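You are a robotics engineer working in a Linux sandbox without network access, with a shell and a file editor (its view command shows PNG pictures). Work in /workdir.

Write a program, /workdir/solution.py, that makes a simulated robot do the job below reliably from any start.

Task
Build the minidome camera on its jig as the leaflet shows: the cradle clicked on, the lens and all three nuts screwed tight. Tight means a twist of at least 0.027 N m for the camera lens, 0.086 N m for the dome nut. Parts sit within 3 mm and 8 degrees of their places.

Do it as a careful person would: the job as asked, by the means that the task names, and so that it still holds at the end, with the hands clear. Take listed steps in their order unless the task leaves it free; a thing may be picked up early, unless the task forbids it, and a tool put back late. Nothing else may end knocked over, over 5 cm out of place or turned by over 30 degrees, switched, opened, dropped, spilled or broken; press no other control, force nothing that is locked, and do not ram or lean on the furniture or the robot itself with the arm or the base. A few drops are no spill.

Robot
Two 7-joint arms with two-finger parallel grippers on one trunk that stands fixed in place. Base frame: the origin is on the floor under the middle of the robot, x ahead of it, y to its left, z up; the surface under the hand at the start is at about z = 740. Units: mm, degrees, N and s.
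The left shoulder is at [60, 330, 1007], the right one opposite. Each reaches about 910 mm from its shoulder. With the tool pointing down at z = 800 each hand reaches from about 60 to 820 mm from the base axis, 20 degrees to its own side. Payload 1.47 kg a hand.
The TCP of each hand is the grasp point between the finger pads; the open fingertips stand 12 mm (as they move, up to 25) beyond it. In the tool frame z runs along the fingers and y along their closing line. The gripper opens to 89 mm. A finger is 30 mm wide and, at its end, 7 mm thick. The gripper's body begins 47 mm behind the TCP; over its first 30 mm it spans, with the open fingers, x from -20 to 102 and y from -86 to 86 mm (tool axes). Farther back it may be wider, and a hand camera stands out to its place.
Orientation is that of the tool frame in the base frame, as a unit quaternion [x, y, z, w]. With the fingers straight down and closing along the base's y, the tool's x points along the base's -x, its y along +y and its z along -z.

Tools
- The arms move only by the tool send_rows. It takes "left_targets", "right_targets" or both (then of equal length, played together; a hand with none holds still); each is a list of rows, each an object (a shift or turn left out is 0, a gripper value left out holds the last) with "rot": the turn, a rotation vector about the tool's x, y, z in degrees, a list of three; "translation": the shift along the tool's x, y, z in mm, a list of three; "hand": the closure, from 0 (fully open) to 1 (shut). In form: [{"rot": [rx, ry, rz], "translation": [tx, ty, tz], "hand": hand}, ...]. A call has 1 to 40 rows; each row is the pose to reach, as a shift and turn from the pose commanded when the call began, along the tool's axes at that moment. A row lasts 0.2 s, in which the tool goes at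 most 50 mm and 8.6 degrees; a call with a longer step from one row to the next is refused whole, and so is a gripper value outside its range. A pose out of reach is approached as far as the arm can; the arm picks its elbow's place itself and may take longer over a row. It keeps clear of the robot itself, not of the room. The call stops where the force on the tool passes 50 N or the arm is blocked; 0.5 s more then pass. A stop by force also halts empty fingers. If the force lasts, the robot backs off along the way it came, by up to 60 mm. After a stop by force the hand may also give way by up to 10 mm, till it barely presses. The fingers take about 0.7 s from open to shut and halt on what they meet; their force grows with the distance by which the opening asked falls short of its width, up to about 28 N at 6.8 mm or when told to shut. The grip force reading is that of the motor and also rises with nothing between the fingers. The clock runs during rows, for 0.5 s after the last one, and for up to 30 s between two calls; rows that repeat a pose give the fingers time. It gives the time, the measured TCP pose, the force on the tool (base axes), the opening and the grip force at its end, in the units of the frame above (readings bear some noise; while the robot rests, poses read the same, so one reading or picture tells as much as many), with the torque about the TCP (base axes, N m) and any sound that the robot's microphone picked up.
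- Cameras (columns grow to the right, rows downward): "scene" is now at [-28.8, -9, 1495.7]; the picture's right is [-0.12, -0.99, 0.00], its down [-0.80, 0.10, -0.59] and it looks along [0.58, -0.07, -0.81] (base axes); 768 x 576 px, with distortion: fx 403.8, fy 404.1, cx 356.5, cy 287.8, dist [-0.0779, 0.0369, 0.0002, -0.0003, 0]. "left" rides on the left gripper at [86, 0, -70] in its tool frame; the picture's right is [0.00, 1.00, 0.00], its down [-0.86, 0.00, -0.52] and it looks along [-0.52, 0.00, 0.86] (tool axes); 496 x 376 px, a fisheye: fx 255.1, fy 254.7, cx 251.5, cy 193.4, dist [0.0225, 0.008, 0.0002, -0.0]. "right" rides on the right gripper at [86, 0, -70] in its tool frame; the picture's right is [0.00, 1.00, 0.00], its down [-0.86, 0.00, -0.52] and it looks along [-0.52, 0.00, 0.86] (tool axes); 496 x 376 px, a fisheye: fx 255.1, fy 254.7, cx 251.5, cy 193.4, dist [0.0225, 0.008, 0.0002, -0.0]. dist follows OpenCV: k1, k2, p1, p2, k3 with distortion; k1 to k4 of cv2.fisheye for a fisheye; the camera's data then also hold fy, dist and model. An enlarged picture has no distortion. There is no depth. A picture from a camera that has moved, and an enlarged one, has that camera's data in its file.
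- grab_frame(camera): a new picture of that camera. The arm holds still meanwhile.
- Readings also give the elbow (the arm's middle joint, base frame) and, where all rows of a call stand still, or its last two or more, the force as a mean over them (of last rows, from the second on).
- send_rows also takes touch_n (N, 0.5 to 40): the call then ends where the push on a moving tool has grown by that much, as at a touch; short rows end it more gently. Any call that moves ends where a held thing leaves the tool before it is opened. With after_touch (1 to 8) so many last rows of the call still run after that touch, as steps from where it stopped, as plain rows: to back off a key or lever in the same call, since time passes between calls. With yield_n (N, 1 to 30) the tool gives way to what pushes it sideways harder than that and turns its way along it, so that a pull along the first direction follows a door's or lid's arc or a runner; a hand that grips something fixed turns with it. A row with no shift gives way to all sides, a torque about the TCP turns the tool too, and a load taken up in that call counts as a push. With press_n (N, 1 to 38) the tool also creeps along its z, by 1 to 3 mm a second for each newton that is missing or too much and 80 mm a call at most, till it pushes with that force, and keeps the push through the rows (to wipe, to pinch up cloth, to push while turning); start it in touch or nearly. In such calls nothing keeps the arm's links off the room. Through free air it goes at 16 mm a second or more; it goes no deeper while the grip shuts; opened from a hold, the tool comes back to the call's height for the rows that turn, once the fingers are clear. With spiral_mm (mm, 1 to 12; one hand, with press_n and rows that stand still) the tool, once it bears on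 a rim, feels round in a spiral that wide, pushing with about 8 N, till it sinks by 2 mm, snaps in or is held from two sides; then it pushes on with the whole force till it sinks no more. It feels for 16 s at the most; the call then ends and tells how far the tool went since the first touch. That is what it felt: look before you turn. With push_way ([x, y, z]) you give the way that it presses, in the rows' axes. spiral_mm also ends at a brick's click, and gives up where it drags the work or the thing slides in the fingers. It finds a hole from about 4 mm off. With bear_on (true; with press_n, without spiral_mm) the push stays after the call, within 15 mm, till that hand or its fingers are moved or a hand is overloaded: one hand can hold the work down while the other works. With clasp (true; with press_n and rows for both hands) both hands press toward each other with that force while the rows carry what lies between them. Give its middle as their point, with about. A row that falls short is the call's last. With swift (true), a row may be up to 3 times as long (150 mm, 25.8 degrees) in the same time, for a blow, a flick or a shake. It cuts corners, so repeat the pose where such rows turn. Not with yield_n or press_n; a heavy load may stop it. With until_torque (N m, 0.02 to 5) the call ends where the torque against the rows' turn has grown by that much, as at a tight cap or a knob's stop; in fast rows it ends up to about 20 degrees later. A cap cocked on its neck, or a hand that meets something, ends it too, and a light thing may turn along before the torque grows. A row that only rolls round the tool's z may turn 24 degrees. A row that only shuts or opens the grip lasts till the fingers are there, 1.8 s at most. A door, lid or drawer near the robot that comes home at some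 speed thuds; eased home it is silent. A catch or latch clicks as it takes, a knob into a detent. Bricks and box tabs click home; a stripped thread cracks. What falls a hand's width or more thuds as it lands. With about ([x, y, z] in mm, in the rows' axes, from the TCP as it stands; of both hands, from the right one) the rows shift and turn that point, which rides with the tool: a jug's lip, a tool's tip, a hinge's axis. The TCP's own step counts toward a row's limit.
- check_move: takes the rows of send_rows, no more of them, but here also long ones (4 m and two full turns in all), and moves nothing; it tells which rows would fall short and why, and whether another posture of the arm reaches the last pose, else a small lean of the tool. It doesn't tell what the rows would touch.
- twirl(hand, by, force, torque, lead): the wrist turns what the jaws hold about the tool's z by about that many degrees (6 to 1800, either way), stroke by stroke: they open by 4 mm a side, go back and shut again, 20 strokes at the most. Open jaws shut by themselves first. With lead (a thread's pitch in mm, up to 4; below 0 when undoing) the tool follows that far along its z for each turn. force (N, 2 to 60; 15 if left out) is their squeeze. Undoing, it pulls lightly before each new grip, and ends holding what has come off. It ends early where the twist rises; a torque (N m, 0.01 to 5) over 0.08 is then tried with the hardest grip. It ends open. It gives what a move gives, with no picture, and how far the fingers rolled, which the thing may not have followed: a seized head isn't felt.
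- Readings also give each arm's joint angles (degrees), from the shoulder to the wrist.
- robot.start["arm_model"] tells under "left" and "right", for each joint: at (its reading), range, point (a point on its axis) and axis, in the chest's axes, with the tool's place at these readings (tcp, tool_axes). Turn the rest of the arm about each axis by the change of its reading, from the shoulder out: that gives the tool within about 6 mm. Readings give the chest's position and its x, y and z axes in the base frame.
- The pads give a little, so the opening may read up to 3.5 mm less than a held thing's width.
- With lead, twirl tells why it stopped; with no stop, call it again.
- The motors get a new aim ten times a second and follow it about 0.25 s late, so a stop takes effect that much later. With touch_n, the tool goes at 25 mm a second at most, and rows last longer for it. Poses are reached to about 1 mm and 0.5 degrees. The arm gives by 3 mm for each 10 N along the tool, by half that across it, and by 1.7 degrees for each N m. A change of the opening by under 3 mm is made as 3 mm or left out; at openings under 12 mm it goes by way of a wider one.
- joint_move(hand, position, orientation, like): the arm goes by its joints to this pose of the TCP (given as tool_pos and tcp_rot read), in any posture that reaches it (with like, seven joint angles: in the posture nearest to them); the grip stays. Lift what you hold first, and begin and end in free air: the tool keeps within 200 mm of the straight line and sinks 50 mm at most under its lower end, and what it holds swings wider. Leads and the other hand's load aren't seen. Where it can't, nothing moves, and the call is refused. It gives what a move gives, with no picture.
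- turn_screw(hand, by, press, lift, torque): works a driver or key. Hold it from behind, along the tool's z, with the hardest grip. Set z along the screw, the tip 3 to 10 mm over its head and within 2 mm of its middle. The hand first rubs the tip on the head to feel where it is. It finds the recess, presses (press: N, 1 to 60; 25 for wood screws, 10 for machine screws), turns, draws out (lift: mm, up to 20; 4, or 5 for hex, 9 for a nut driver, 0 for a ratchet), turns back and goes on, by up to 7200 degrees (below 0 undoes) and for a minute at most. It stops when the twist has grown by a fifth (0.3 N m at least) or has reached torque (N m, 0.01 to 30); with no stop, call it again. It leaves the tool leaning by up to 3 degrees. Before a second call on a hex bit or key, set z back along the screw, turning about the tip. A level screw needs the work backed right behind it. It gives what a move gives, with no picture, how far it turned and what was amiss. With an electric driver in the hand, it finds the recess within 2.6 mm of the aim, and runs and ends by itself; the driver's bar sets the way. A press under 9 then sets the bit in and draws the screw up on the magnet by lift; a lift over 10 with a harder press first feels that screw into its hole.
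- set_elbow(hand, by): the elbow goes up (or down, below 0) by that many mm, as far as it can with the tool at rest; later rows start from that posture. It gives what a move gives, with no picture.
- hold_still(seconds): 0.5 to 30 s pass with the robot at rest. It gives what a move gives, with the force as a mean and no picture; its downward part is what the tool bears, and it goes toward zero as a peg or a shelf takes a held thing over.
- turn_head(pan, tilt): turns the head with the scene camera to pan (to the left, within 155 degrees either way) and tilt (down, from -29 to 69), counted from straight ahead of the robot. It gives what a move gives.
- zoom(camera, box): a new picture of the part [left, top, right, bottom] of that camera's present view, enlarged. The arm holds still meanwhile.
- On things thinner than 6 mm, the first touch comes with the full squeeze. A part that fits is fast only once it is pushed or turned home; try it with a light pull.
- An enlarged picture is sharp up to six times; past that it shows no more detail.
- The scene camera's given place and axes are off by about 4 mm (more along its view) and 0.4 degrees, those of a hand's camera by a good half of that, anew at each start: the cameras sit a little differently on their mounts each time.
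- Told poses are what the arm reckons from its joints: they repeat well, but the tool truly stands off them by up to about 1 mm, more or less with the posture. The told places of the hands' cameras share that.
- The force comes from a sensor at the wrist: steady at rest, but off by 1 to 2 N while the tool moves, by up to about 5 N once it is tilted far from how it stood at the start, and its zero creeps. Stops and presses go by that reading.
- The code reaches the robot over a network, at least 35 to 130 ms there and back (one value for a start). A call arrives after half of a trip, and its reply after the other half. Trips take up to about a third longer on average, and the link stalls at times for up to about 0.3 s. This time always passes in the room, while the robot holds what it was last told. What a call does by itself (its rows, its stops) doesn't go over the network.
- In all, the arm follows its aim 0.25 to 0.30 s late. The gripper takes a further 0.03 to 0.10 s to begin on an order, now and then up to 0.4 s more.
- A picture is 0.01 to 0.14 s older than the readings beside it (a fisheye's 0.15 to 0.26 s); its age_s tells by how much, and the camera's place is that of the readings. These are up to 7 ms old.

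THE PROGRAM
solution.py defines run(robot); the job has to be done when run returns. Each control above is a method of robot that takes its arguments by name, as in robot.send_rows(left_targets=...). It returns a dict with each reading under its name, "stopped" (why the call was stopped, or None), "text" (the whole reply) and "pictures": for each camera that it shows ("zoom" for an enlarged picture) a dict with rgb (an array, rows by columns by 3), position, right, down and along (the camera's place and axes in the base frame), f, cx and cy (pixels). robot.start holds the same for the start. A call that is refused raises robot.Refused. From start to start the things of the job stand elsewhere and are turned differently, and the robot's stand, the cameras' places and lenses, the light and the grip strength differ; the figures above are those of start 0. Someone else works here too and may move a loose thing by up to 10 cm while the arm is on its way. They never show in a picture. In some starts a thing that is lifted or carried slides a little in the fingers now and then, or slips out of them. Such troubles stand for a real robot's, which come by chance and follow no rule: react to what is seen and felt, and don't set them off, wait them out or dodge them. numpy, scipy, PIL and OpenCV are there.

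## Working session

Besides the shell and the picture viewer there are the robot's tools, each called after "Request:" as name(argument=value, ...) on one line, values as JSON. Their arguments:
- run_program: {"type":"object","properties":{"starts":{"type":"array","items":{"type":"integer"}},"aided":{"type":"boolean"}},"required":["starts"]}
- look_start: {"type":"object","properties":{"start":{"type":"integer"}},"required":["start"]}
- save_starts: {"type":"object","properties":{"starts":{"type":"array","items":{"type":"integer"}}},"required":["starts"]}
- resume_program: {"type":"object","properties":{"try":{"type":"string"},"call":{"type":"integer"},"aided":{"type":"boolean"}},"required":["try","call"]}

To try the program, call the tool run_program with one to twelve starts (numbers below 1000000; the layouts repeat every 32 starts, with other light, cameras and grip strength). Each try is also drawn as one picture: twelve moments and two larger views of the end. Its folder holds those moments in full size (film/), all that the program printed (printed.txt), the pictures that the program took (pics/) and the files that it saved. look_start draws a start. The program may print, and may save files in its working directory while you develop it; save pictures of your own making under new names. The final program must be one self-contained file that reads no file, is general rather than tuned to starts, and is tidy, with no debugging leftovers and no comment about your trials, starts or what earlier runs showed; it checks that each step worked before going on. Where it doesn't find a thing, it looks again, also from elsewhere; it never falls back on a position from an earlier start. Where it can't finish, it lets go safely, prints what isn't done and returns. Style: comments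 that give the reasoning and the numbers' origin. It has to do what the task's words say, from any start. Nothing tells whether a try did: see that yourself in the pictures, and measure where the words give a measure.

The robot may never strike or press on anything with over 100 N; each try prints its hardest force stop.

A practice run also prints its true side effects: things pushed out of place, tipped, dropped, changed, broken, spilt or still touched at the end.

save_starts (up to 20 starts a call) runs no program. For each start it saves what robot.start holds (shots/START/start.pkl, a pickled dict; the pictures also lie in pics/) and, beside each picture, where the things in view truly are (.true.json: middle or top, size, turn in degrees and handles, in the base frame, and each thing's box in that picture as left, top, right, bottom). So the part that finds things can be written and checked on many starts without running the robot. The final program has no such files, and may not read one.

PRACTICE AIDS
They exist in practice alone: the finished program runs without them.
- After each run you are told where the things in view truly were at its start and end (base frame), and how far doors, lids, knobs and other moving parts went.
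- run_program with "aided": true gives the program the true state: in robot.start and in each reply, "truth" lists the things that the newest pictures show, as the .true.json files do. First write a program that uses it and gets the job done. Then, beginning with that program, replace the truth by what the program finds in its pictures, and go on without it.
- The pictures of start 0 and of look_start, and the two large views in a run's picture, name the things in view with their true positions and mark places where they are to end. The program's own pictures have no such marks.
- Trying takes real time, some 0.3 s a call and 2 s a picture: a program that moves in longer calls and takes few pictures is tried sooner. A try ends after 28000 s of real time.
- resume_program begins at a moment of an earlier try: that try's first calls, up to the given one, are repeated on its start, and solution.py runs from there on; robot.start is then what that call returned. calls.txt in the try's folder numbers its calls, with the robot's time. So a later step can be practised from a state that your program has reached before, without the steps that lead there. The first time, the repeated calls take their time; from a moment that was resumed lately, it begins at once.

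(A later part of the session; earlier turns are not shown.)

```bash
cd /workdir; ls; wc -l src/*.py; ls runs | tail -8; cat runs/021_start9/printed.txt | head -150
```

```text
dev
pics
runs
shots
solution.py
src
start0
   80 src/10_geom.py
  141 src/20_solid.py
  119 src/30_parts.py
  200 src/40_view.py
  127 src/45_survey.py
  127 src/50_arm.py
  124 src/60_drive.py
  171 src/70_plan.py
  376 src/80_job.py
 1465 total
016_start14
016_start9
017_start9
018_start0
018_start9
019_start9
020_start9
021_start9
== 8_cover after call 216 levels [0.6 0. ] cpu 1
   plan right tilt 0 0.1s yaw -163 -> -150 goal [647.8 -39.3 768. ] [11. 47.  0. 63. -0. 70. -6.]
  217   366s r joint_move  dq 1 -> [720.4, -195.2, 875.0] F[0.0, -0.5, -0.1] Tz-0.010 w38.9/0 
  218   368s r 1 rows hand 0.18  -> [720.4, -195.2, 875.0] F[-0.2, -0.4, -0.1] Tz-0.010 w72.8/0 
      fit 219 cover [ 720.75 -196.03  740.51] yaw 107.1 lean 0.0 sup 0.82 | moved [-0.54 -0.28  0.51 -0.23] | free lean 0.5 0.83
        -> [ 720.55 -196.1   740.  ] moved [-0.75 -0.35 -0.23] rise 0.51
  220   370s r 4 rows  -> [719.9, -195.3, 824.6] F[0.0, -0.6, -0.2] Tz-0.010 w72.8/0 
      fit 221 cover [ 720.9  -196.06  740.47] yaw 107.2 lean 0.0 sup 0.84 | moved [0.35 0.04 0.47 0.02] | free lean 0.4 0.84
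        -> [ 720.65 -196.14  740.  ] moved [ 0.11 -0.04  0.02] rise 0.47
  222   372s r 1 rows  -> [720.4, -195.1, 819.3] F[0.1, -0.5, -0.1] Tz-0.010 w72.8/0 
  223   376s r 13 rows {'touch_n': 6} -> [720.7, -196.4, 773.9] F[0.1, -0.8, -0.1] Tz-0.020 w72.8/0 
  224   377s r 3 rows hand 1.00  -> [720.7, -196.1, 774.2] F[0.1, -0.6, 0.0] Tz-0.010 w58.8/27 
  225   380s r 13 rows  -> [647.8, -39.3, 832.1] F[0.0, -0.9, -1.0] Tz0.000 w58.8/27 
      fit 226 cover [647.89 -38.94 797.98] yaw 120.0 lean 0.2 sup 0.86 | moved [ 0.32  0.26  0.08 -0.08] | free lean 0.6 0.85
        -> [647.84 -38.97 797.9 ] moved [ 0.26  0.23 -0.08] rise 0.08
      fit 226 base [647.61 -40.12 752.25] yaw -0.1 lean 0.0 sup 0.68 | moved [-0.19 -0.81  0.25 -0.23] | free lean 0.6 0.68
        -> [647.48 -40.17 752.  ] moved [-0.32 -0.86 -0.23] rise 0.25
  227   382s r 3 rows  -> [647.6, -41.3, 821.3] F[-0.3, -0.7, -0.8] Tz-0.010 w58.8/27 
  228   386s r 15 rows {'touch_n': 4.0} -> [647.8, -40.3, 802.5] F[-0.2, -0.7, 0.5] Tz-0.020 w58.8/27 stopped in row 15 (right hand): TOUCH
  229   388s r 3 rows {'touch_n': 4.0} -> [647.9, -40.2, 802.5] F[-0.1, -1.3, 0.4] Tz-0.020 w58.8/27 stopped in row 3 (right hand): TOUCH
   inserted to 0.3 off [0.5 0.3 0.1]
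  230   389s r 1 rows hand 0.18  -> [647.9, -40.2, 802.5] F[0.0, -0.8, 0.2] Tz-0.010 w73.1/0 
  231   390s r 6 rows  -> [647.8, -40.2, 859.7] F[0.1, -0.8, -0.1] Tz-0.010 w73.1/0 
      fit 232 cover [647.86 -40.29 768.29] yaw 120.0 lean 0.0 sup 0.85 | moved [ 0.38 -0.12  0.29  0.15] | free lean 0.4 0.85
        -> [647.74 -40.36 768.  ] moved [ 0.26 -0.19  0.15] rise 0.29
  233   392s r 1 rows  -> [647.7, -40.6, 873.6] F[-0.1, -0.9, -0.1] Tz0.000 w73.1/0 
== 9_nut after call 233 levels [0.6 0. ] cpu 3
   plan right tilt 0 0.1s yaw 180 -> 180 goal [701.48 -40.3  773.9 ] [  6.  22.  -0. 104.  -0.  54.   6.]
  234   394s r joint_move  dq 0 -> [614.8, -275.9, 872.4] F[-0.2, -0.5, 0.1] Tz-0.020 w73.1/0 
  235   395s r 1 rows hand 0.65  -> [614.7, -275.7, 872.2] F[-0.5, -0.6, -0.1] Tz-0.020 w31.1/0 
      fit 236 nut [ 613.55 -276.13  741.16] yaw -0.1 lean 0.0 sup 0.88 | moved [-1.55 -0.35  1.16  0.  ] | free lean 0.7 0.89
        -> [ 613.04 -276.13  740.  ] moved [-2.06 -0.35  0.  ] rise 1.16
  237   396s r 4 rows  -> [613.1, -276.3, 786.7] F[0.1, -0.8, -0.2] Tz-0.010 w31.1/0 
      fit 238 nut [ 613.81 -276.38  740.34] yaw -0.1 lean 0.0 sup 0.88 | moved [ 0.77 -0.25  0.34  0.  ] | free lean 0.4 0.88
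        -> [ 613.55 -276.38  740.  ] moved [ 0.51 -0.25  0.  ] rise 0.34
  239   398s r 1 rows  -> [613.3, -275.9, 781.2] F[-0.1, -0.9, 0.1] Tz-0.010 w31.1/0 
  240   399s r 4 rows {'touch_n': 6} -> [613.2, -276.0, 771.4] F[-0.2, -0.7, 0.1] Tz-0.010 w31.1/0 
  241   401s r 3 rows hand 1.00  -> [613.0, -276.0, 771.2] F[0.1, -0.7, -0.1] Tz-0.010 w16.8/25 
  242   404s r 13 rows  -> [701.0, -40.1, 828.7] F[-0.2, -0.7, -0.3] Tz-0.010 w16.8/25 
      fit 243 nut [701.99 -40.33 798.41] yaw -0.2 lean 0.1 sup 0.78 | moved [ 0.42 -0.11  0.91  0.  ] | free lean 0.7 0.77
        -> [701.18 -40.32 797.5 ] moved [-0.39 -0.09  0.  ] rise 0.91
      fit 243 base [647.31 -40.12 753.2 ] yaw -0.2 lean 0.0 sup 0.61 | moved [-0.17  0.04  1.2  -0.06] | free lean 1.4 0.69
        -> [646.43 -40.13 752.  ] moved [-1.06  0.04 -0.06] rise 1.20
  244   406s r 3 rows  -> [700.0, -40.1, 817.8] F[0.0, -0.9, 0.1] Tz-0.010 w16.8/26 
  245   409s r 11 rows {'touch_n': 4.0} -> [700.4, -40.3, 809.4] F[0.4, -0.6, 0.3] Tz-0.010 w16.8/25 stopped in row 10 (right hand): TOUCH
  246   410s r 6 rows {'touch_n': 4.0} -> [700.4, -40.3, 809.4] F[0.2, -0.5, 0.8] Tz-0.020 w16.8/25 stopped in row 4 (right hand): TOUCH
   inserted to 4.3 off [ 0.19 -0.2   0.06]
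  247   412s r 4 rows {'until_torque': 0.1} -> [700.6, -39.3, 809.7] F[-0.3, -0.4, 2.1] Tz-0.020 w16.8/25 
   turned 32 z 4.6 tq [ 0.09 -0.05 -0.02]
  248   414s r 9 rows hand 0.73  -> [700.1, -39.8, 810.0] F[-0.2, -0.6, 0.2] Tz-0.020 w24.1/0 
  249   416s r 1 rows hand 1.00  -> [700.1, -39.8, 809.7] F[0.1, -1.1, -0.1] Tz-0.020 w16.5/28 
  250   418s r 8 rows {'until_torque': 0.1} -> [700.1, -39.2, 809.5] F[0.6, 0.2, 0.9] Tz-0.020 w16.5/28 
   turned 96 z 4.4 tq [ 0.11 -0.05 -0.02]
  251   420s r 9 rows hand 0.73  -> [700.2, -40.7, 809.7] F[0.1, -0.9, 0.0] Tz-0.020 w23.5/0 
  252   422s r 1 rows hand 1.00  -> [700.3, -39.9, 809.3] F[0.2, -1.3, -0.1] Tz-0.010 w16.5/28 
  253   424s r 8 rows {'until_torque': 0.1} -> [700.3, -39.6, 809.1] F[0.7, 0.3, 2.4] Tz-0.020 w16.5/28 
   turned 160 z 4.0 tq [ 0.15 -0.03 -0.02]
  254   427s r 9 rows hand 0.73  -> [700.1, -40.0, 809.3] F[0.0, -1.0, -0.1] Tz-0.010 w23.5/0 
  255   428s r 1 rows hand 1.00  -> [700.2, -40.0, 809.3] F[0.4, -0.9, 0.1] Tz-0.010 w16.8/28 
  256   430s r 8 rows {'until_torque': 0.1} -> [700.4, -39.4, 809.1] F[-0.9, -1.2, 2.6] Tz-0.030 w16.8/28 
   turned 224 z 4.0 tq [ 0.16 -0.04 -0.03]
  257   433s r 9 rows hand 0.73  -> [700.1, -40.0, 808.6] F[-0.1, -0.9, 0.1] Tz-0.010 w24.1/0 
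  258   434s r 1 rows hand 1.00  -> [700.2, -40.1, 808.6] F[0.3, -1.1, -0.1] Tz-0.010 w16.8/28 
  259   436s r 8 rows {'until_torque': 0.1} -> [700.4, -39.3, 808.5] F[0.1, -0.7, -0.1] Tz-0.020 w16.8/28 
   turned 288 z 3.4 tq [ 0.11 -0.04 -0.02]
  260   439s r 9 rows hand 0.73  -> [699.8, -39.9, 809.4] F[0.0, -0.9, -0.2] Tz-0.020 w24.1/0 
  261   440s r 1 rows hand 1.00  -> [700.0, -40.1, 809.4] F[0.8, -1.4, 0.0] Tz-0.030 w16.8/27 
  262   443s r 8 rows {'until_torque': 0.1} -> [700.0, -39.5, 809.2] F[0.9, 0.4, 2.4] Tz-0.010 w16.8/28 
   turned 352 z 4.1 tq [ 0.15 -0.05 -0.01]
  263   445s r 9 rows hand 0.73  -> [699.5, -39.8, 808.4] F[-0.1, -0.9, -0.3] Tz-0.020 w23.5/0 
  264   446s r 1 rows hand 1.00  -> [699.7, -40.0, 808.6] F[0.4, -1.4, -0.1] Tz-0.010 w16.0/28 
  265   449s r 8 rows {'until_torque': 0.1} -> [699.9, -39.3, 808.4] F[0.1, -0.6, 0.0] Tz-0.010 w16.0/28 
   turned 416 z 3.3 tq [ 0.11 -0.06 -0.01]
  266   451s r 9 rows hand 0.73  -> [699.4, -39.4, 808.7] F[0.1, -0.9, -0.1] Tz-0.010 w23.5/0 
  267   452s r 1 rows hand 1.00  -> [699.7, -40.4, 808.6] F[0.6, -1.5, 0.5] Tz-0.020 w16.8/28 
  268   455s r 8 rows {'until_torque': 0.1} -> [700.0, -39.7, 808.4] F[0.8, -0.6, -0.1] Tz-0.020 w16.8/28 
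   turned 480 z 3.3 tq [ 0.16  0.01 -0.02]
  269   458s r 9 rows hand 0.73  -> [699.6, -39.3, 809.4] F[-0.1, -1.1, 0.1] Tz-0.030 w23.5/0 
  270   459s r 1 rows hand 1.00  -> [699.9, -39.7, 809.0] F[0.0, -1.1, 0.2] Tz-0.020 w16.8/28 
  271   461s r 8 rows {'until_torque': 0.1} -> [699.9, -39.3, 808.6] F[1.2, 0.7, 2.2] Tz-0.010 w16.8/28 
   turned 544 z 3.5 tq [ 0.1   0.02 -0.01]
  272   464s r 9 rows hand 0.73  -> [699.5, -39.5, 808.1] F[0.1, -0.8, -0.1] Tz-0.030 w24.1/0 
  273   464s r 1 rows hand 1.00  -> [699.9, -39.8, 808.3] F[0.0, -1.3, -0.3] Tz-0.020 w16.8/28 
  274   467s r 8 rows {'until_torque': 0.1} -> [700.1, -39.2, 808.3] F[0.5, -0.6, -0.1] Tz-0.010 w16.8/28 
   turned 608 z 3.2 tq [ 0.09 -0.01 -0.01]
  275   469s r 9 rows hand 0.73  -> [699.1, -39.2, 808.3] F[0.3, -0.8, -0.2] Tz-0.020 w24.1/0 
  276   470s r 1 rows hand 1.00  -> [699.4, -39.7, 808.6] F[0.8, -1.7, 0.2] Tz-0.020 w16.5/28 
  277   473s r 8 rows {'until_torque': 0.1} -> [699.6, -39.1, 808.4] F[1.4, 0.7, 2.5] Tz-0.010 w16.5/27 
   turned 672 z 3.3 tq [ 0.14 -0.02 -0.01]
  278   475s r 9 rows hand 0.73  -> [699.3, -38.9, 808.5] F[-0.2, -0.9, 0.1] Tz-0.020 w23.5/0 
  279   476s r 1 rows hand 1.00  -> [699.9, -39.5, 808.6] F[0.8, -2.0, -0.1] Tz-0.010 w16.5/28 
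  280   479s r 8 rows {'until_torque': 0.1} -> [699.9, -39.0, 808.4] F[1.1, 0.4, 2.2] Tz-0.030 w16.5/28 
   turned 736 z 3.3 tq [ 0.1  -0.04 -0.03]
  281   481s r 9 rows hand 0.73  -> [699.6, -39.0, 808.9] F[-0.2, -1.1, -0.2] Tz-0.020 w23.5/0 
  282   482s r 1 rows hand 1.00  -> [700.0, -39.4, 808.4] F[0.9, -1.4, 1.1] Tz-0.020 w16.8/28 
  283   484s r 8 rows {'until_torque': 0.1} -> [700.1, -38.8, 808.4] F[1.8, 0.7, 2.1] Tz-0.030 w16.8/28 
   turned 800 z 3.3 tq [ 0.13  0.   -0.03]
  284   487s r 9 rows hand 0.73  -> [699.7, -39.1, 808.2] F[-0.1, -0.7, 0.0] Tz-0.010 w24.1/0 
  285   488s r 1 rows hand 1.00  -> [699.7, -39.5, 808.2] F[1.0, -1.7, -0.2] Tz-0.010 w16.8/28 
  286   490s r 8 rows {'until_torque': 0.1} -> [699.8, -39.2, 808.1] F[1.3, 0.2, 0.0] Tz-0.030 w16.8/28 
   turned 864 z 3.0 tq [ 0.09 -0.03 -0.03]
  287   493s r 9 rows hand 0.73  -> [699.1, -38.7, 808.4] F[0.1, -0.6, -0.1] Tz-0.010 w24.1/0 
  288   494s r 1 rows hand 1.00  -> [699.7, -39.5, 808.4] F[1.3, -2.7, 0.1] Tz-0.020 w16.8/28 
  289   496s r 8 rows {'until_torque': 0.1} -> [699.6, -38.0, 808.2] F[0.5, -0.5, 2.3] Tz-0.030 w16.8/28 
   turned 928 z 3.1 tq [ 0.07 -0.01 -0.03]
  290   499s r 9 rows hand 0.73  -> [699.1, -39.4, 808.3] F[0.0, -0.7, -0.3] Tz-0.020 w23.5/0 
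  291   500s r 1 rows hand 1.00  -> [699.4, -39.8, 808.4] F[0.8, -1.9, 0.0] Tz-0.010 w16.0/28 
  292   502s r 8 rows {'until_torque': 0.1} -> [699.1, -38.4, 808.0] F[0.4, 0.4, 1.9] Tz-0.010 w16.0/28 
   turned 992 z 2.9 tq [ 0.19 -0.08 -0.01]
  293   505s r 9 rows hand 0.73  -> [699.6, -39.3, 807.7] F[-0.4, -0.6, -0.2] Tz-0.010 w23.5/0 
  294   506s r 1 rows hand 1.00  -> [699.8, -39.7, 807.8] F[1.8, -2.1, -0.3] Tz-0.020 w16.8/28 
  295   508s r 8 rows {'until_torque': 0.1} -> [699.9, -38.4, 807.5] F[1.0, -0.6, 0.2] Tz-0.020 w16.8/28 
   turned 1056 z 2.4 tq [ 0.09 -0.04 -0.02]
  296   511s r 9 rows hand 0.73  -> [699.4, -39.0, 807.4] F[0.0, -0.6, -0.1] Tz-0.010 w23.5/0 
  297   512s r 1 rows hand 1.00  -> [699.5, -39.8, 807.2] F[1.1, -2.5, -0.1] Tz-0.010 w16.8/28 
  298   514s r 8 rows {'until_torque': 0.1} -> [699.7, -38.1, 807.1] F[0.8, -0.7, -0.1] Tz-0.020 w16.8/28 
   turned 1120 z 2.0 tq [ 0.09 -0.02 -0.02]
  299   517s r 9 rows hand 0.73  -> [699.0, -39.1, 807.2] F[-0.2, -0.5, -0.3] Tz-0.020 w24.1/0 
  300   518s r 1 rows hand 1.00  -> [699.5, -39.7, 807.5] F[1.7, -2.7, -0.4] Tz-0.020 w16.8/28 
  301   520s r 8 rows {'until_torque': 0.1} -> [699.7, -38.4, 807.6] F[1.0, -0.6, 0.2] Tz0.000 w16.8/28 
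   turned 1184 z 2.5 tq [ 0.07 -0.03  0.  ]
  302   523s r 9 rows hand 0.73  -> [699.1, -39.1, 807.9] F[0.3, -0.7, -0.3] Tz-0.020 w24.1/0 
  303   524s r 1 rows hand 1.00  -> [699.9, -39.4, 808.5] F[2.1, -2.6, 1.0] Tz-0.010 w16.5/28 
  304   526s r 8 rows {'until_torque': 0.1} -> [700.0, -38.4, 808.4] F[3.4, -1.0, 0.6] Tz0.000 w16.5/27 
   turned 1248 z 3.3 tq [ 0.06 -0.1   0.  ]
  305   529s r 9 rows hand 0.73  -> [698.8, -38.7, 807.6] F[-0.3, -0.5, -0.1] Tz-0.010 w24.4/0 
  306   530s r 1 rows hand 1.00  -> [699.4, -39.8, 807.8] F[1.4, -3.1, -0.2] Tz0.000 w16.5/28 
  307   532s r 8 rows {'until_torque': 0.1} -> [699.5, -38.2, 807.4] F[0.5, -1.1, 1.8] Tz-0.010 w16.5/28 
   turned 1312 z 2.3 tq [ 0.06  0.   -0.01]
  308   535s r 9 rows hand 0.73  -> [698.5, -39.3, 806.8] F[0.1, -1.0, -0.2] Tz-0.010 w23.5/0 
  309   536s r 1 rows hand 1.00  -> [699.0, -40.1, 807.5] F[0.1, -3.2, 0.3] Tz-0.010 w16.8/28 
  310   538s r 8 rows {'until_torque': 0.1} -> [699.1, -38.1, 807.3] F[1.0, -0.4, 0.1] Tz-0.020 w16.8/28 
   turned 1376 z 2.2 tq [ 0.06 -0.05 -0.02]
  311   541s r 9 rows hand 0.73  -> [698.5, -39.1, 807.2] F[0.4, -0.6, 0.1] Tz-0.030 w24.1/0 
  312   542s r 1 rows hand 1.00  -> [699.5, -39.6, 807.1] F[1.5, -2.7, -0.3] Tz-0.020 w16.8/28 
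  313   544s r 8 rows {'until_torque': 0.1} -> [699.2, -38.2, 807.4] F[3.1, -0.7, -0.2] Tz-0.010 w16.8/28 
   turned 1440 z 2.3 tq [ 0.08 -0.06 -0.01]
  314   547s r 9 rows hand 0.73  -> [698.1, -38.9, 806.5] F[-0.1, -0.6, -0.5] Tz-0.020 w24.1/0 
  315   548s r 1 rows hand 1.00  -> [698.8, -40.0, 806.9] F[1.6, -2.5, -0.2] Tz-0.030 w16.8/28 
  316   550s r 8 rows {'until_torque': 0.1} -> [699.2, -38.1, 807.1] F[2.7, -1.3, -0.1] Tz0.000 w16.5/28 
   turned 1504 z 2.0 tq [ 0.07 -0.09  0.  ]
  317   553s r 9 rows hand 0.73  -> [698.8, -38.7, 806.9] F[0.1, -0.5, 0.0] Tz-0.020 w23.5/0 
  318   554s r 1 rows hand 1.00  -> [699.3, -39.6, 806.6] F[1.5, -2.9, -0.2] Tz-0.010 w16.5/28 
  319   556s r 8 rows {'until_torque': 0.1} -> [699.1, -38.2, 807.0] F[3.3, -0.6, -0.4] Tz0.000 w16.5/27 
   turned 1568 z 1.9 tq [ 0.04 -0.02  0.  ]
  320   559s r 9 rows hand 0.73  -> [698.8, -38.1, 807.6] F[0.1, -0.8, -0.4] Tz-0.010 w23.5/0 
  321   560s r 1 rows hand 1.00  -> [699.7, -39.5, 807.5] F[1.7, -2.6, -0.3] Tz-0.010 w16.8/28 
  322   562s r 8 rows {'until_torque': 0.1} -> [699.6, -38.4, 807.2] F[3.5, -1.1, 0.7] Tz0.000 w16.8/28 
   turned 1632 z 2.1 tq [ 0.04 -0.04  0.  ]
  323   565s r 9 rows hand 0.73  -> [698.0, -38.2, 806.6] F[0.2, -0.3, -0.1] Tz-0.010 w24.1/0 
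```

```bash
cd /workdir; cat src/10_geom.py src/20_solid.py src/30_parts.py
```

```text
import itertools
from collections import namedtuple

import cv2
import numpy as np
from scipy import ndimage
from scipy.spatial.transform import Rotation


# ---------------------------------------------------------------- poses (4 x 4 matrices, mm and degrees)

def shift(x=0.0, y=0.0, z=0.0):
    pose = np.eye(4)
    pose[:3, 3] = x, y, z
    return pose


def turn(x=0.0, y=0.0, z=0.0):
    """A pure turn, given as a rotation vector."""
    pose = np.eye(4)
    pose[:3, :3] = cv2.Rodrigues(np.radians([x, y, z]).astype(float))[0]
    return pose


def upright(place, yaw=0.0):
    return shift(*place) @ turn(z=yaw)


def inverse(pose):
    back = np.eye(4)
    back[:3, :3] = pose[:3, :3].T
    back[:3, 3] = -pose[:3, :3].T @ pose[:3, 3]
    return back


def carry(pose, points):
    return np.asarray(points, float) @ pose[:3, :3].T + pose[:3, 3]


def rotvec(pose):
    return np.degrees(Rotation.from_matrix(pose[:3, :3]).as_rotvec())


def yaw_of(pose):
    return np.degrees(np.arctan2(pose[1, 0] - pose[0, 1], pose[0, 0] + pose[1, 1]))


def lean_of(pose):
    """Angle between the pose's z axis and the vertical, whether it points up or down."""
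    return np.degrees(np.arccos(min(1.0, abs(pose[2, 2]))))


def nudged(pose, step):
    """The pose shifted by step[:3] and turned about its own origin by step[3:], both along the base axes."""
    moved = turn(*step[3:]) @ pose
    moved[:3, 3] = pose[:3, 3] + step[:3]
    return moved


def gap(start, end):
    """The step for which nudged(start, step) is end."""
    return np.r_[end[:3, 3] - start[:3, 3], rotvec(end @ inverse(start))]


def raised(pose, height):
    return shift(z=height) @ pose


def wrapped(angle, period=360.0):
    return (angle + period / 2) % period - period / 2


def polar(radius, angle):
    return radius * np.array([np.cos(np.radians(angle)), np.sin(np.radians(angle))])


def norm(vector):
    return float(np.linalg.norm(vector))


# ---------------------------------------------------------------- shapes

class Solid:
    """A profile of (radius, height) corners, listed anticlockwise, swept round an upright axis.

    With a core (half sizes in x and y) the sweep follows a rectangle at that radius from the core:
    its corners are round, or sharp if square is set. That covers discs, rings, boxes, trays and lugs.
    """

    def __init__(self, profile, at=None, core=(0.0, 0.0), square=False):
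        self.profile = np.array(profile, float)
        self.at = np.eye(4) if at is None else at
        self.back = inverse(self.at)
        self.core, self.square = np.array(core, float), square
        self.low = np.r_[-self.core - self.profile[:, 0].max(), self.profile[:, 1].min()]
        self.high = np.r_[self.core + self.profile[:, 0].max(), self.profile[:, 1].max()]

    def contains(self, points):
        local = carry(self.back, points)
        inside = np.all((local > self.low) & (local < self.high), axis=1)
        local = local[inside]
        out = np.maximum(np.abs(local[:, :2]) - self.core, 0.0)
        radius = (out.max(axis=1) if self.square else np.hypot(*out.T)) + 1e-6
        odd = np.zeros(len(local), bool)
        for (r0, z0), (r1, z1) in zip(self.profile, np.roll(self.profile, -1, axis=0)):
            if z0 != z1:
                spans = (local[:, 2] >= z0) != (local[:, 2] >= z1)
                odd ^= spans & (radius < r0 + (local[:, 2] - z0) * (r1 - r0) / (z1 - z0))
        inside[inside] = odd
        return inside

    def _round_trip(self, radius, spacing):
        """Points of the sweep at one radius, and the outward direction at each."""
        points, outward = [], []
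        sides = self.core + (radius if self.square else 0.0)
        for quarter in range(4):
            normal = np.round(polar(1, 90 * quarter))
            length = sides[1 - quarter % 2]
            count = int(round(2 * length / spacing))
            along = ((np.arange(count) + 0.5) / max(count, 1) * 2 - 1) * length
            points.append(normal * (self.core + radius) + np.outer(along, [-normal[1], normal[0]]))
            outward.append(np.tile(normal, (count, 1)))
            if not self.square:
                count = max(2, int(round(radius * np.pi / 2 / spacing)))
                arc = polar(1, 90 * (quarter + (np.arange(count) + 0.5) / count)).T
                points.append(np.sign(arc) * self.core + radius * arc)
                outward.append(arc)
        return np.vstack(points), np.vstack(outward)

    def edges(self, eye, spacing):
        """Points on all creases and on the outline seen from eye: (point, direction, a point just inside)."""
        eye = carry(self.back, eye)
        found = []
        before, after = np.roll(self.profile, 1, axis=0), np.roll(self.profile, -1, axis=0)
        for earlier, corner, later in zip(before, self.profile, after):
            come, go = corner - earlier, later - corner
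            come, go = come / norm(come), go / norm(go)
            if corner[0] > 0:
                flat, outward = self._round_trip(corner[0], spacing)
                inward = np.array([-come[1] - go[1], come[0] + go[0]])
                ones = np.ones((len(flat), 1))
                found.append((np.c_[flat, corner[1] * ones], np.c_[-outward[:, 1], outward[:, 0], 0 * ones],
                              np.c_[inward[0] * outward, inward[1] * ones]))
            if go[1] == 0 or max(corner[0], later[0]) == 0:
                continue
            count = max(1, int(round(norm(later - corner) / spacing)))
            line = corner + np.outer((np.arange(count) + 0.5) / count, later - corner)
            for signs in ((1, 1), (-1, 1), (-1, -1), (1, -1)):
                ways = [np.array(signs, float)] if self.square else self._grazing(eye, signs, line.mean(0), go)
                for way in ways:
                    found.append((np.c_[self.core * signs + np.outer(line[:, 0], way), line[:, 1]],
                                  np.tile(np.r_[go[0] * way, go[1]], (count, 1)),
                                  np.tile(np.r_[-go[1] * way, go[0]], (count, 1))))
        points, directions, inward = (np.vstack(column) for column in zip(*found))
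        return carry(self.at, points), directions @ self.at[:3, :3].T, carry(self.at, points + 0.2 * inward)

    def _grazing(self, eye, signs, middle, slope):
        """Directions, within one round corner, in which a line of sight grazes the flank."""
        toward = eye[:2] - self.core * signs
        cosine = (middle[0] - slope[0] / slope[1] * (middle[1] - eye[2])) / max(norm(toward), 1e-6)
        if abs(cosine) >= 1:
            return []
        bearing, spread = np.degrees(np.arctan2(toward[1], toward[0])), np.degrees(np.arccos(cosine))
        return [way for way in (polar(1, bearing + spread), polar(1, bearing - spread)) if np.all(way * signs > 0)]


def rod(radius, bottom, top, at=None, chamfer=0.0, **shape):
    cap = [(radius, top - chamfer), (radius - chamfer, top)] if chamfer else [(radius, top)]
    return Solid([(0, bottom), (radius, bottom), *cap, (0, top)], at, **shape)


def box(length, width, bottom, top, at=None, chamfer=0.0):
    half = min(length, width) / 2
    return rod(half, bottom, top, at, chamfer, core=(length / 2 - half, width / 2 - half), square=True)


def inside_any(solids, points):
    inside = np.zeros(len(points), bool)
    for solid in solids:
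        inside |= solid.contains(points)
    return inside


def moved(solids, pose):
    return [Solid(s.profile, pose @ s.at, s.core, s.square) for s in solids]


def outline(solids):
    """Points all over the creases of a shape, enough to span its hull."""
    return np.vstack([solid.edges(solid.at[:3, 3] + [0, 0, 1000], 2.0)[0] for solid in solids])


def in_sight(points, eye, solids):
    """Which points the eye can see: steps along each line of sight, finer near the point."""
    toward = eye - points
    toward /= np.linalg.norm(toward, axis=1, keepdims=True)
    steps = np.r_[0.3, 0.7, 1.2, 2:12:1.0, 12:40:2.0, 40:120:4.0]
    free = np.ones(len(points), bool)
    for solid in solids:
        # Only the lines that cross the solid's bounding box need to be stepped along.
        start, way = carry(solid.back, points), toward @ solid.at[:3, :3] + 1e-9
        first, second = (solid.low - start) / way, (solid.high - start) / way
        enter, leave = np.minimum(first, second).max(axis=1), np.maximum(first, second).min(axis=1)
        line, step = np.nonzero((steps > enter[:, None]) & (steps < leave[:, None]) & free[:, None])
        free[line[solid.contains(points[line] + toward[line] * steps[step, None])]] = False
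    return free


def visible_edges(solids, eye, spacing, blockers=()):
    """Points and directions of the edges that the eye sees; seams within a joined body are no edges."""
    points, directions = [], []
    for solid in solids:
        on_edge, direction, within = solid.edges(eye, spacing)
        real = ~inside_any([other for other in solids if other is not solid], within)
        points.append(on_edge[real])
        directions.append(direction[real])
    points, directions = np.vstack(points), np.vstack(directions)
    seen = in_sight(points, eye, [*solids, *blockers])
    return points[seen], directions[seen]


# ---------------------------------------------------------------- the parts, as measured (mm)
# A part's origin is the middle of its underside. Assembled, its x axis points away from the gland.

THIRDS = (0, 120, 240)
PINS = ((15, 15), (-6, -15))
STUD_CIRCLE, STUD_TOP = 54.0, 31.5


def radial(radius, angle):
    return turn(z=angle) @ shift(radius)


def tube(inner, outer, bottom, top, at=None):
    return Solid([(inner, bottom), (outer, bottom), (outer, top), (inner, top)], at)


def spot(radius, height, at=None):
    """A flat round mark."""
    return rod(radius, height - 0.02, height, at)


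def peg(radius, bottom, top, tip, taper, at):
    return Solid([(0, bottom), (radius, bottom), (radius, top - taper), (tip, top), (0, top)], at)


class Kind:
    """One sort of part: its shape, how the fingers take it, and where it sits above the jig's top.

    period is the turn after which it looks the same (0 if it is round); width is what the fingers close on, with
    their tips at the height tip; ways are the hand's turns that fit its sides (None: any); seat is the height
    of its underside when it is home, and guide how much higher it is when it first meets what takes it.
    """

    def __init__(self, name, solids, period, width, tip, seat, guide,
                 ways=None, aside=0.0, across=(0.0,), drop=0.0, grips=None, thread=None, bulk=None):
        self.name, self.solids, self.period, self.seat, self.guide = name, solids, period, seat, guide
        self.width, self.tip, self.ways, self.aside, self.across = width, tip, ways, aside, across
        self.drop, self.thread, self.bulk = drop, thread, bulk or solids
        self.grips = grips or (width + 2, width - 2, 0)      # fingers that come at full speed flick a light part away
        self.height = max(carry(solid.at, solid.high)[2] for solid in self.bulk)
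        self.radius = np.hypot(*outline(solids)[:, :2].T).max()


Thread = namedtuple('Thread', 'pitch length torque swing')
SIDES = (0, 90, 180, 270)

# The jig's origin is the middle of its four screws, on its top.
JIG = [box(153.8, 158.4, -12, 0),
       *[rod(2.85, 0, 0.6, shift(x, y)) for x in (-67.6, 67.6) for y in (-70, 70)],
       *[peg(4, 0, 10, 2.25, 2.9, shift(x, side * y)) for side in (1, -1)
         for x, y in ((49.65, 13.6), (21.65, 41.6), (-16.55, 51.9), (-40.15, 38.3))]]
JIG_HEIGHT = RACK_HEIGHT = 12.0       # the rack is what the sealing ring waits on
NEST = shift(-2.35)

# The base is taken across its 84 mm drum, 4.3 mm off the middle: there the fingers pass between lugs and pegs.
BASE = Kind('dome base', [
    Solid([(0, 0), (42, 0), (42, 12), (34.55, 12), (34.55, 15.5), (31.9, 15.5), (31.9, 5), (0, 5)]),
    *[rod(9, 0, 11.9, radial(STUD_CIRCLE - 5, angle), core=(5, 0)) for angle in THIRDS],
    *[peg(2.5, 11.9, STUD_TOP, 1.4, 1.9, radial(STUD_CIRCLE, angle)) for angle in THIRDS],
    *[Solid([(0, 5), (3.85, 5), (3.85, 12), (2, 12), (2, 16.9), (0.9, 19.1), (0, 19.1)], shift(*at)) for at in PINS],
    *[rod(2.9, 5, 12, shift(*at)) for at in ((15, -15), (-15, 15), (-16, -15))],
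    peg(5.5, 0, 17.3, 3, 4.8, shift(-41.5, 0, 6.3) @ turn(y=-90))],
    period=360, width=84, tip=6.5, seat=0, guide=10, ways=(0, 180), aside=4.3, drop=1.0)
# The sealing ring squashes at 1 N and is pinched by its wall, 37 mm off its middle.
SEAL = Kind('sealing ring', [tube(36, 41, 0, 4)],
            period=0, width=7.5, tip=0.4, seat=12, guide=3.5, across=(37, -37), drop=2.0)
# The board is too thin for its edges and is taken by its plug.
BOARD = Kind('camera board', [
    box(42, 42, 0, 2), box(14, 14, 2, 12, chamfer=1.3), box(4.5, 18, 2, 7, shift(-18.5, 3)),
    box(12, 5, 2, 3, shift(-1.9, 17.7)), box(5, 12, 2, 3, shift(17.8, 0)), box(8, 5, 2, 3, shift(8.2, -17.7)),
    *[spot(2.8, 2.3, shift(*at)) for at in PINS]],
    period=360, width=14, tip=5.8, seat=12, guide=7.1, ways=(0, 180), aside=1.5, drop=2.0)
CRADLE = Kind('sensor cradle', [
    box(24, 24, 0, 10),
    Solid([(0, 10), (14.8, 10), (14.8, 19), (13.57, 19), (12.36, 17.8), (12.36, 12.2), (0, 12.2)], square=True)],
    period=90, width=29.6, tip=7.5, seat=14, guide=10, ways=SIDES)
BLOCK = Kind('sensor block', [
    box(24, 24, 0, 14.9), box(5, 5, 14.9, 15.2),
    Solid([(6.23, 14.9), (8.48, 14.9), (8.48, 19.9), (7.04, 19.9), (6.23, 19.05)])],
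    period=90, width=24, tip=7.8, seat=26.2, guide=6.8, ways=SIDES)
LENS = Kind('camera lens', [Solid([(0, 0), (6.1, 0), (6.1, 3.8), (8, 3.8), (8, 16.4), (7.3, 17.7), (5.8, 17.7),
                                   (0, 17.7)])],
            period=0, width=16, tip=5.5, seat=42.3, guide=3.8, thread=Thread(0.5, 1.9, 0.05, 64))
INFRARED = Kind('infrared ring', [
    tube(9.1, 19.95, 0, 7.95), *[spot(2.1, 8.5, radial(16.27, angle)) for angle in range(0, 360, 30)]],
    period=30, width=39.9, tip=1.5, seat=41.1, guide=19)
# The hood is soft: squeezed by 0.7 mm it is held, and its bore still clears the lens.
HOOD = Kind('lens hood', [Solid([(8.63, 0), (12.47, 0), (12.47, 10.9), (9.45, 10.9), (8.63, 10.1)])],
            period=0, width=24.9, tip=2.0, seat=49.1, guide=11, grips=(28.2, 24.2))
# The clear dome gives no edges to rely on, but it is in the way, and it is what the fingers take.
COVER = Kind('dome cover', [
    Solid([(34, 0), (42, 0), (42, 6), (26.8, 12), (26.7, 12), (26.7, 6)]),
    *[tube(2.93, 9, 0, 5.9, radial(STUD_CIRCLE, angle)) for angle in THIRDS],
    *[box(9, 16, 0, 5.9, radial(45, angle)) for angle in THIRDS]],
    period=120, width=58.8, tip=13.5, seat=16, guide=15.5,
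    bulk=[*[rod(*step) for step in ((42, 0, 7), (37, 7, 9), (33, 9, 11), (29.4, 11, 37), (27, 37, 46), (21, 46, 55.5))],
          *[rod(9, 0, 5.9, radial(STUD_CIRCLE - 5, angle), core=(5, 0)) for angle in THIRDS]])
NUT = Kind('dome nut', [Solid([(2.82, 0), (6, 0), (6, 3.9), (8.5, 3.9), (8.5, 14), (2.82, 14)])],
           period=0, width=17, tip=6.5, seat=21.9, guide=9.6, thread=Thread(0.8, 7.0, 0.10, 32))


def fingers(opening):
    """The two fingertips in the tool frame: a 2 mm pad on a slightly larger plate."""
    solids = []
    for side in (1, -1):
        at = shift(0, side * opening / 2, tip_depth(opening)) @ turn(x=-90 * side)
        solids += [rod(3.4, 0, 2.05, shift(z=-21.1) @ at, core=(11.4, 15.6)),
                   rod(4.3, 2.05, 7.05, shift(z=-20.7) @ at, core=(11.65, 15.7))]
    return solids


def knuckles(opening):
    """What else of the gripper can hide things from the hand camera."""
    tip, half = tip_depth(opening), opening / 2
    return [box(56, 104, -90, -47),
            *[box(20, 6.5, tip - 50, tip - 9, shift(0, side * (half + 10.4))) for side in (1, -1)],
            *[box(24, 34, tip - 70, tip - 39, shift(0, side * (half + 17))) for side in (1, -1)]]
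```

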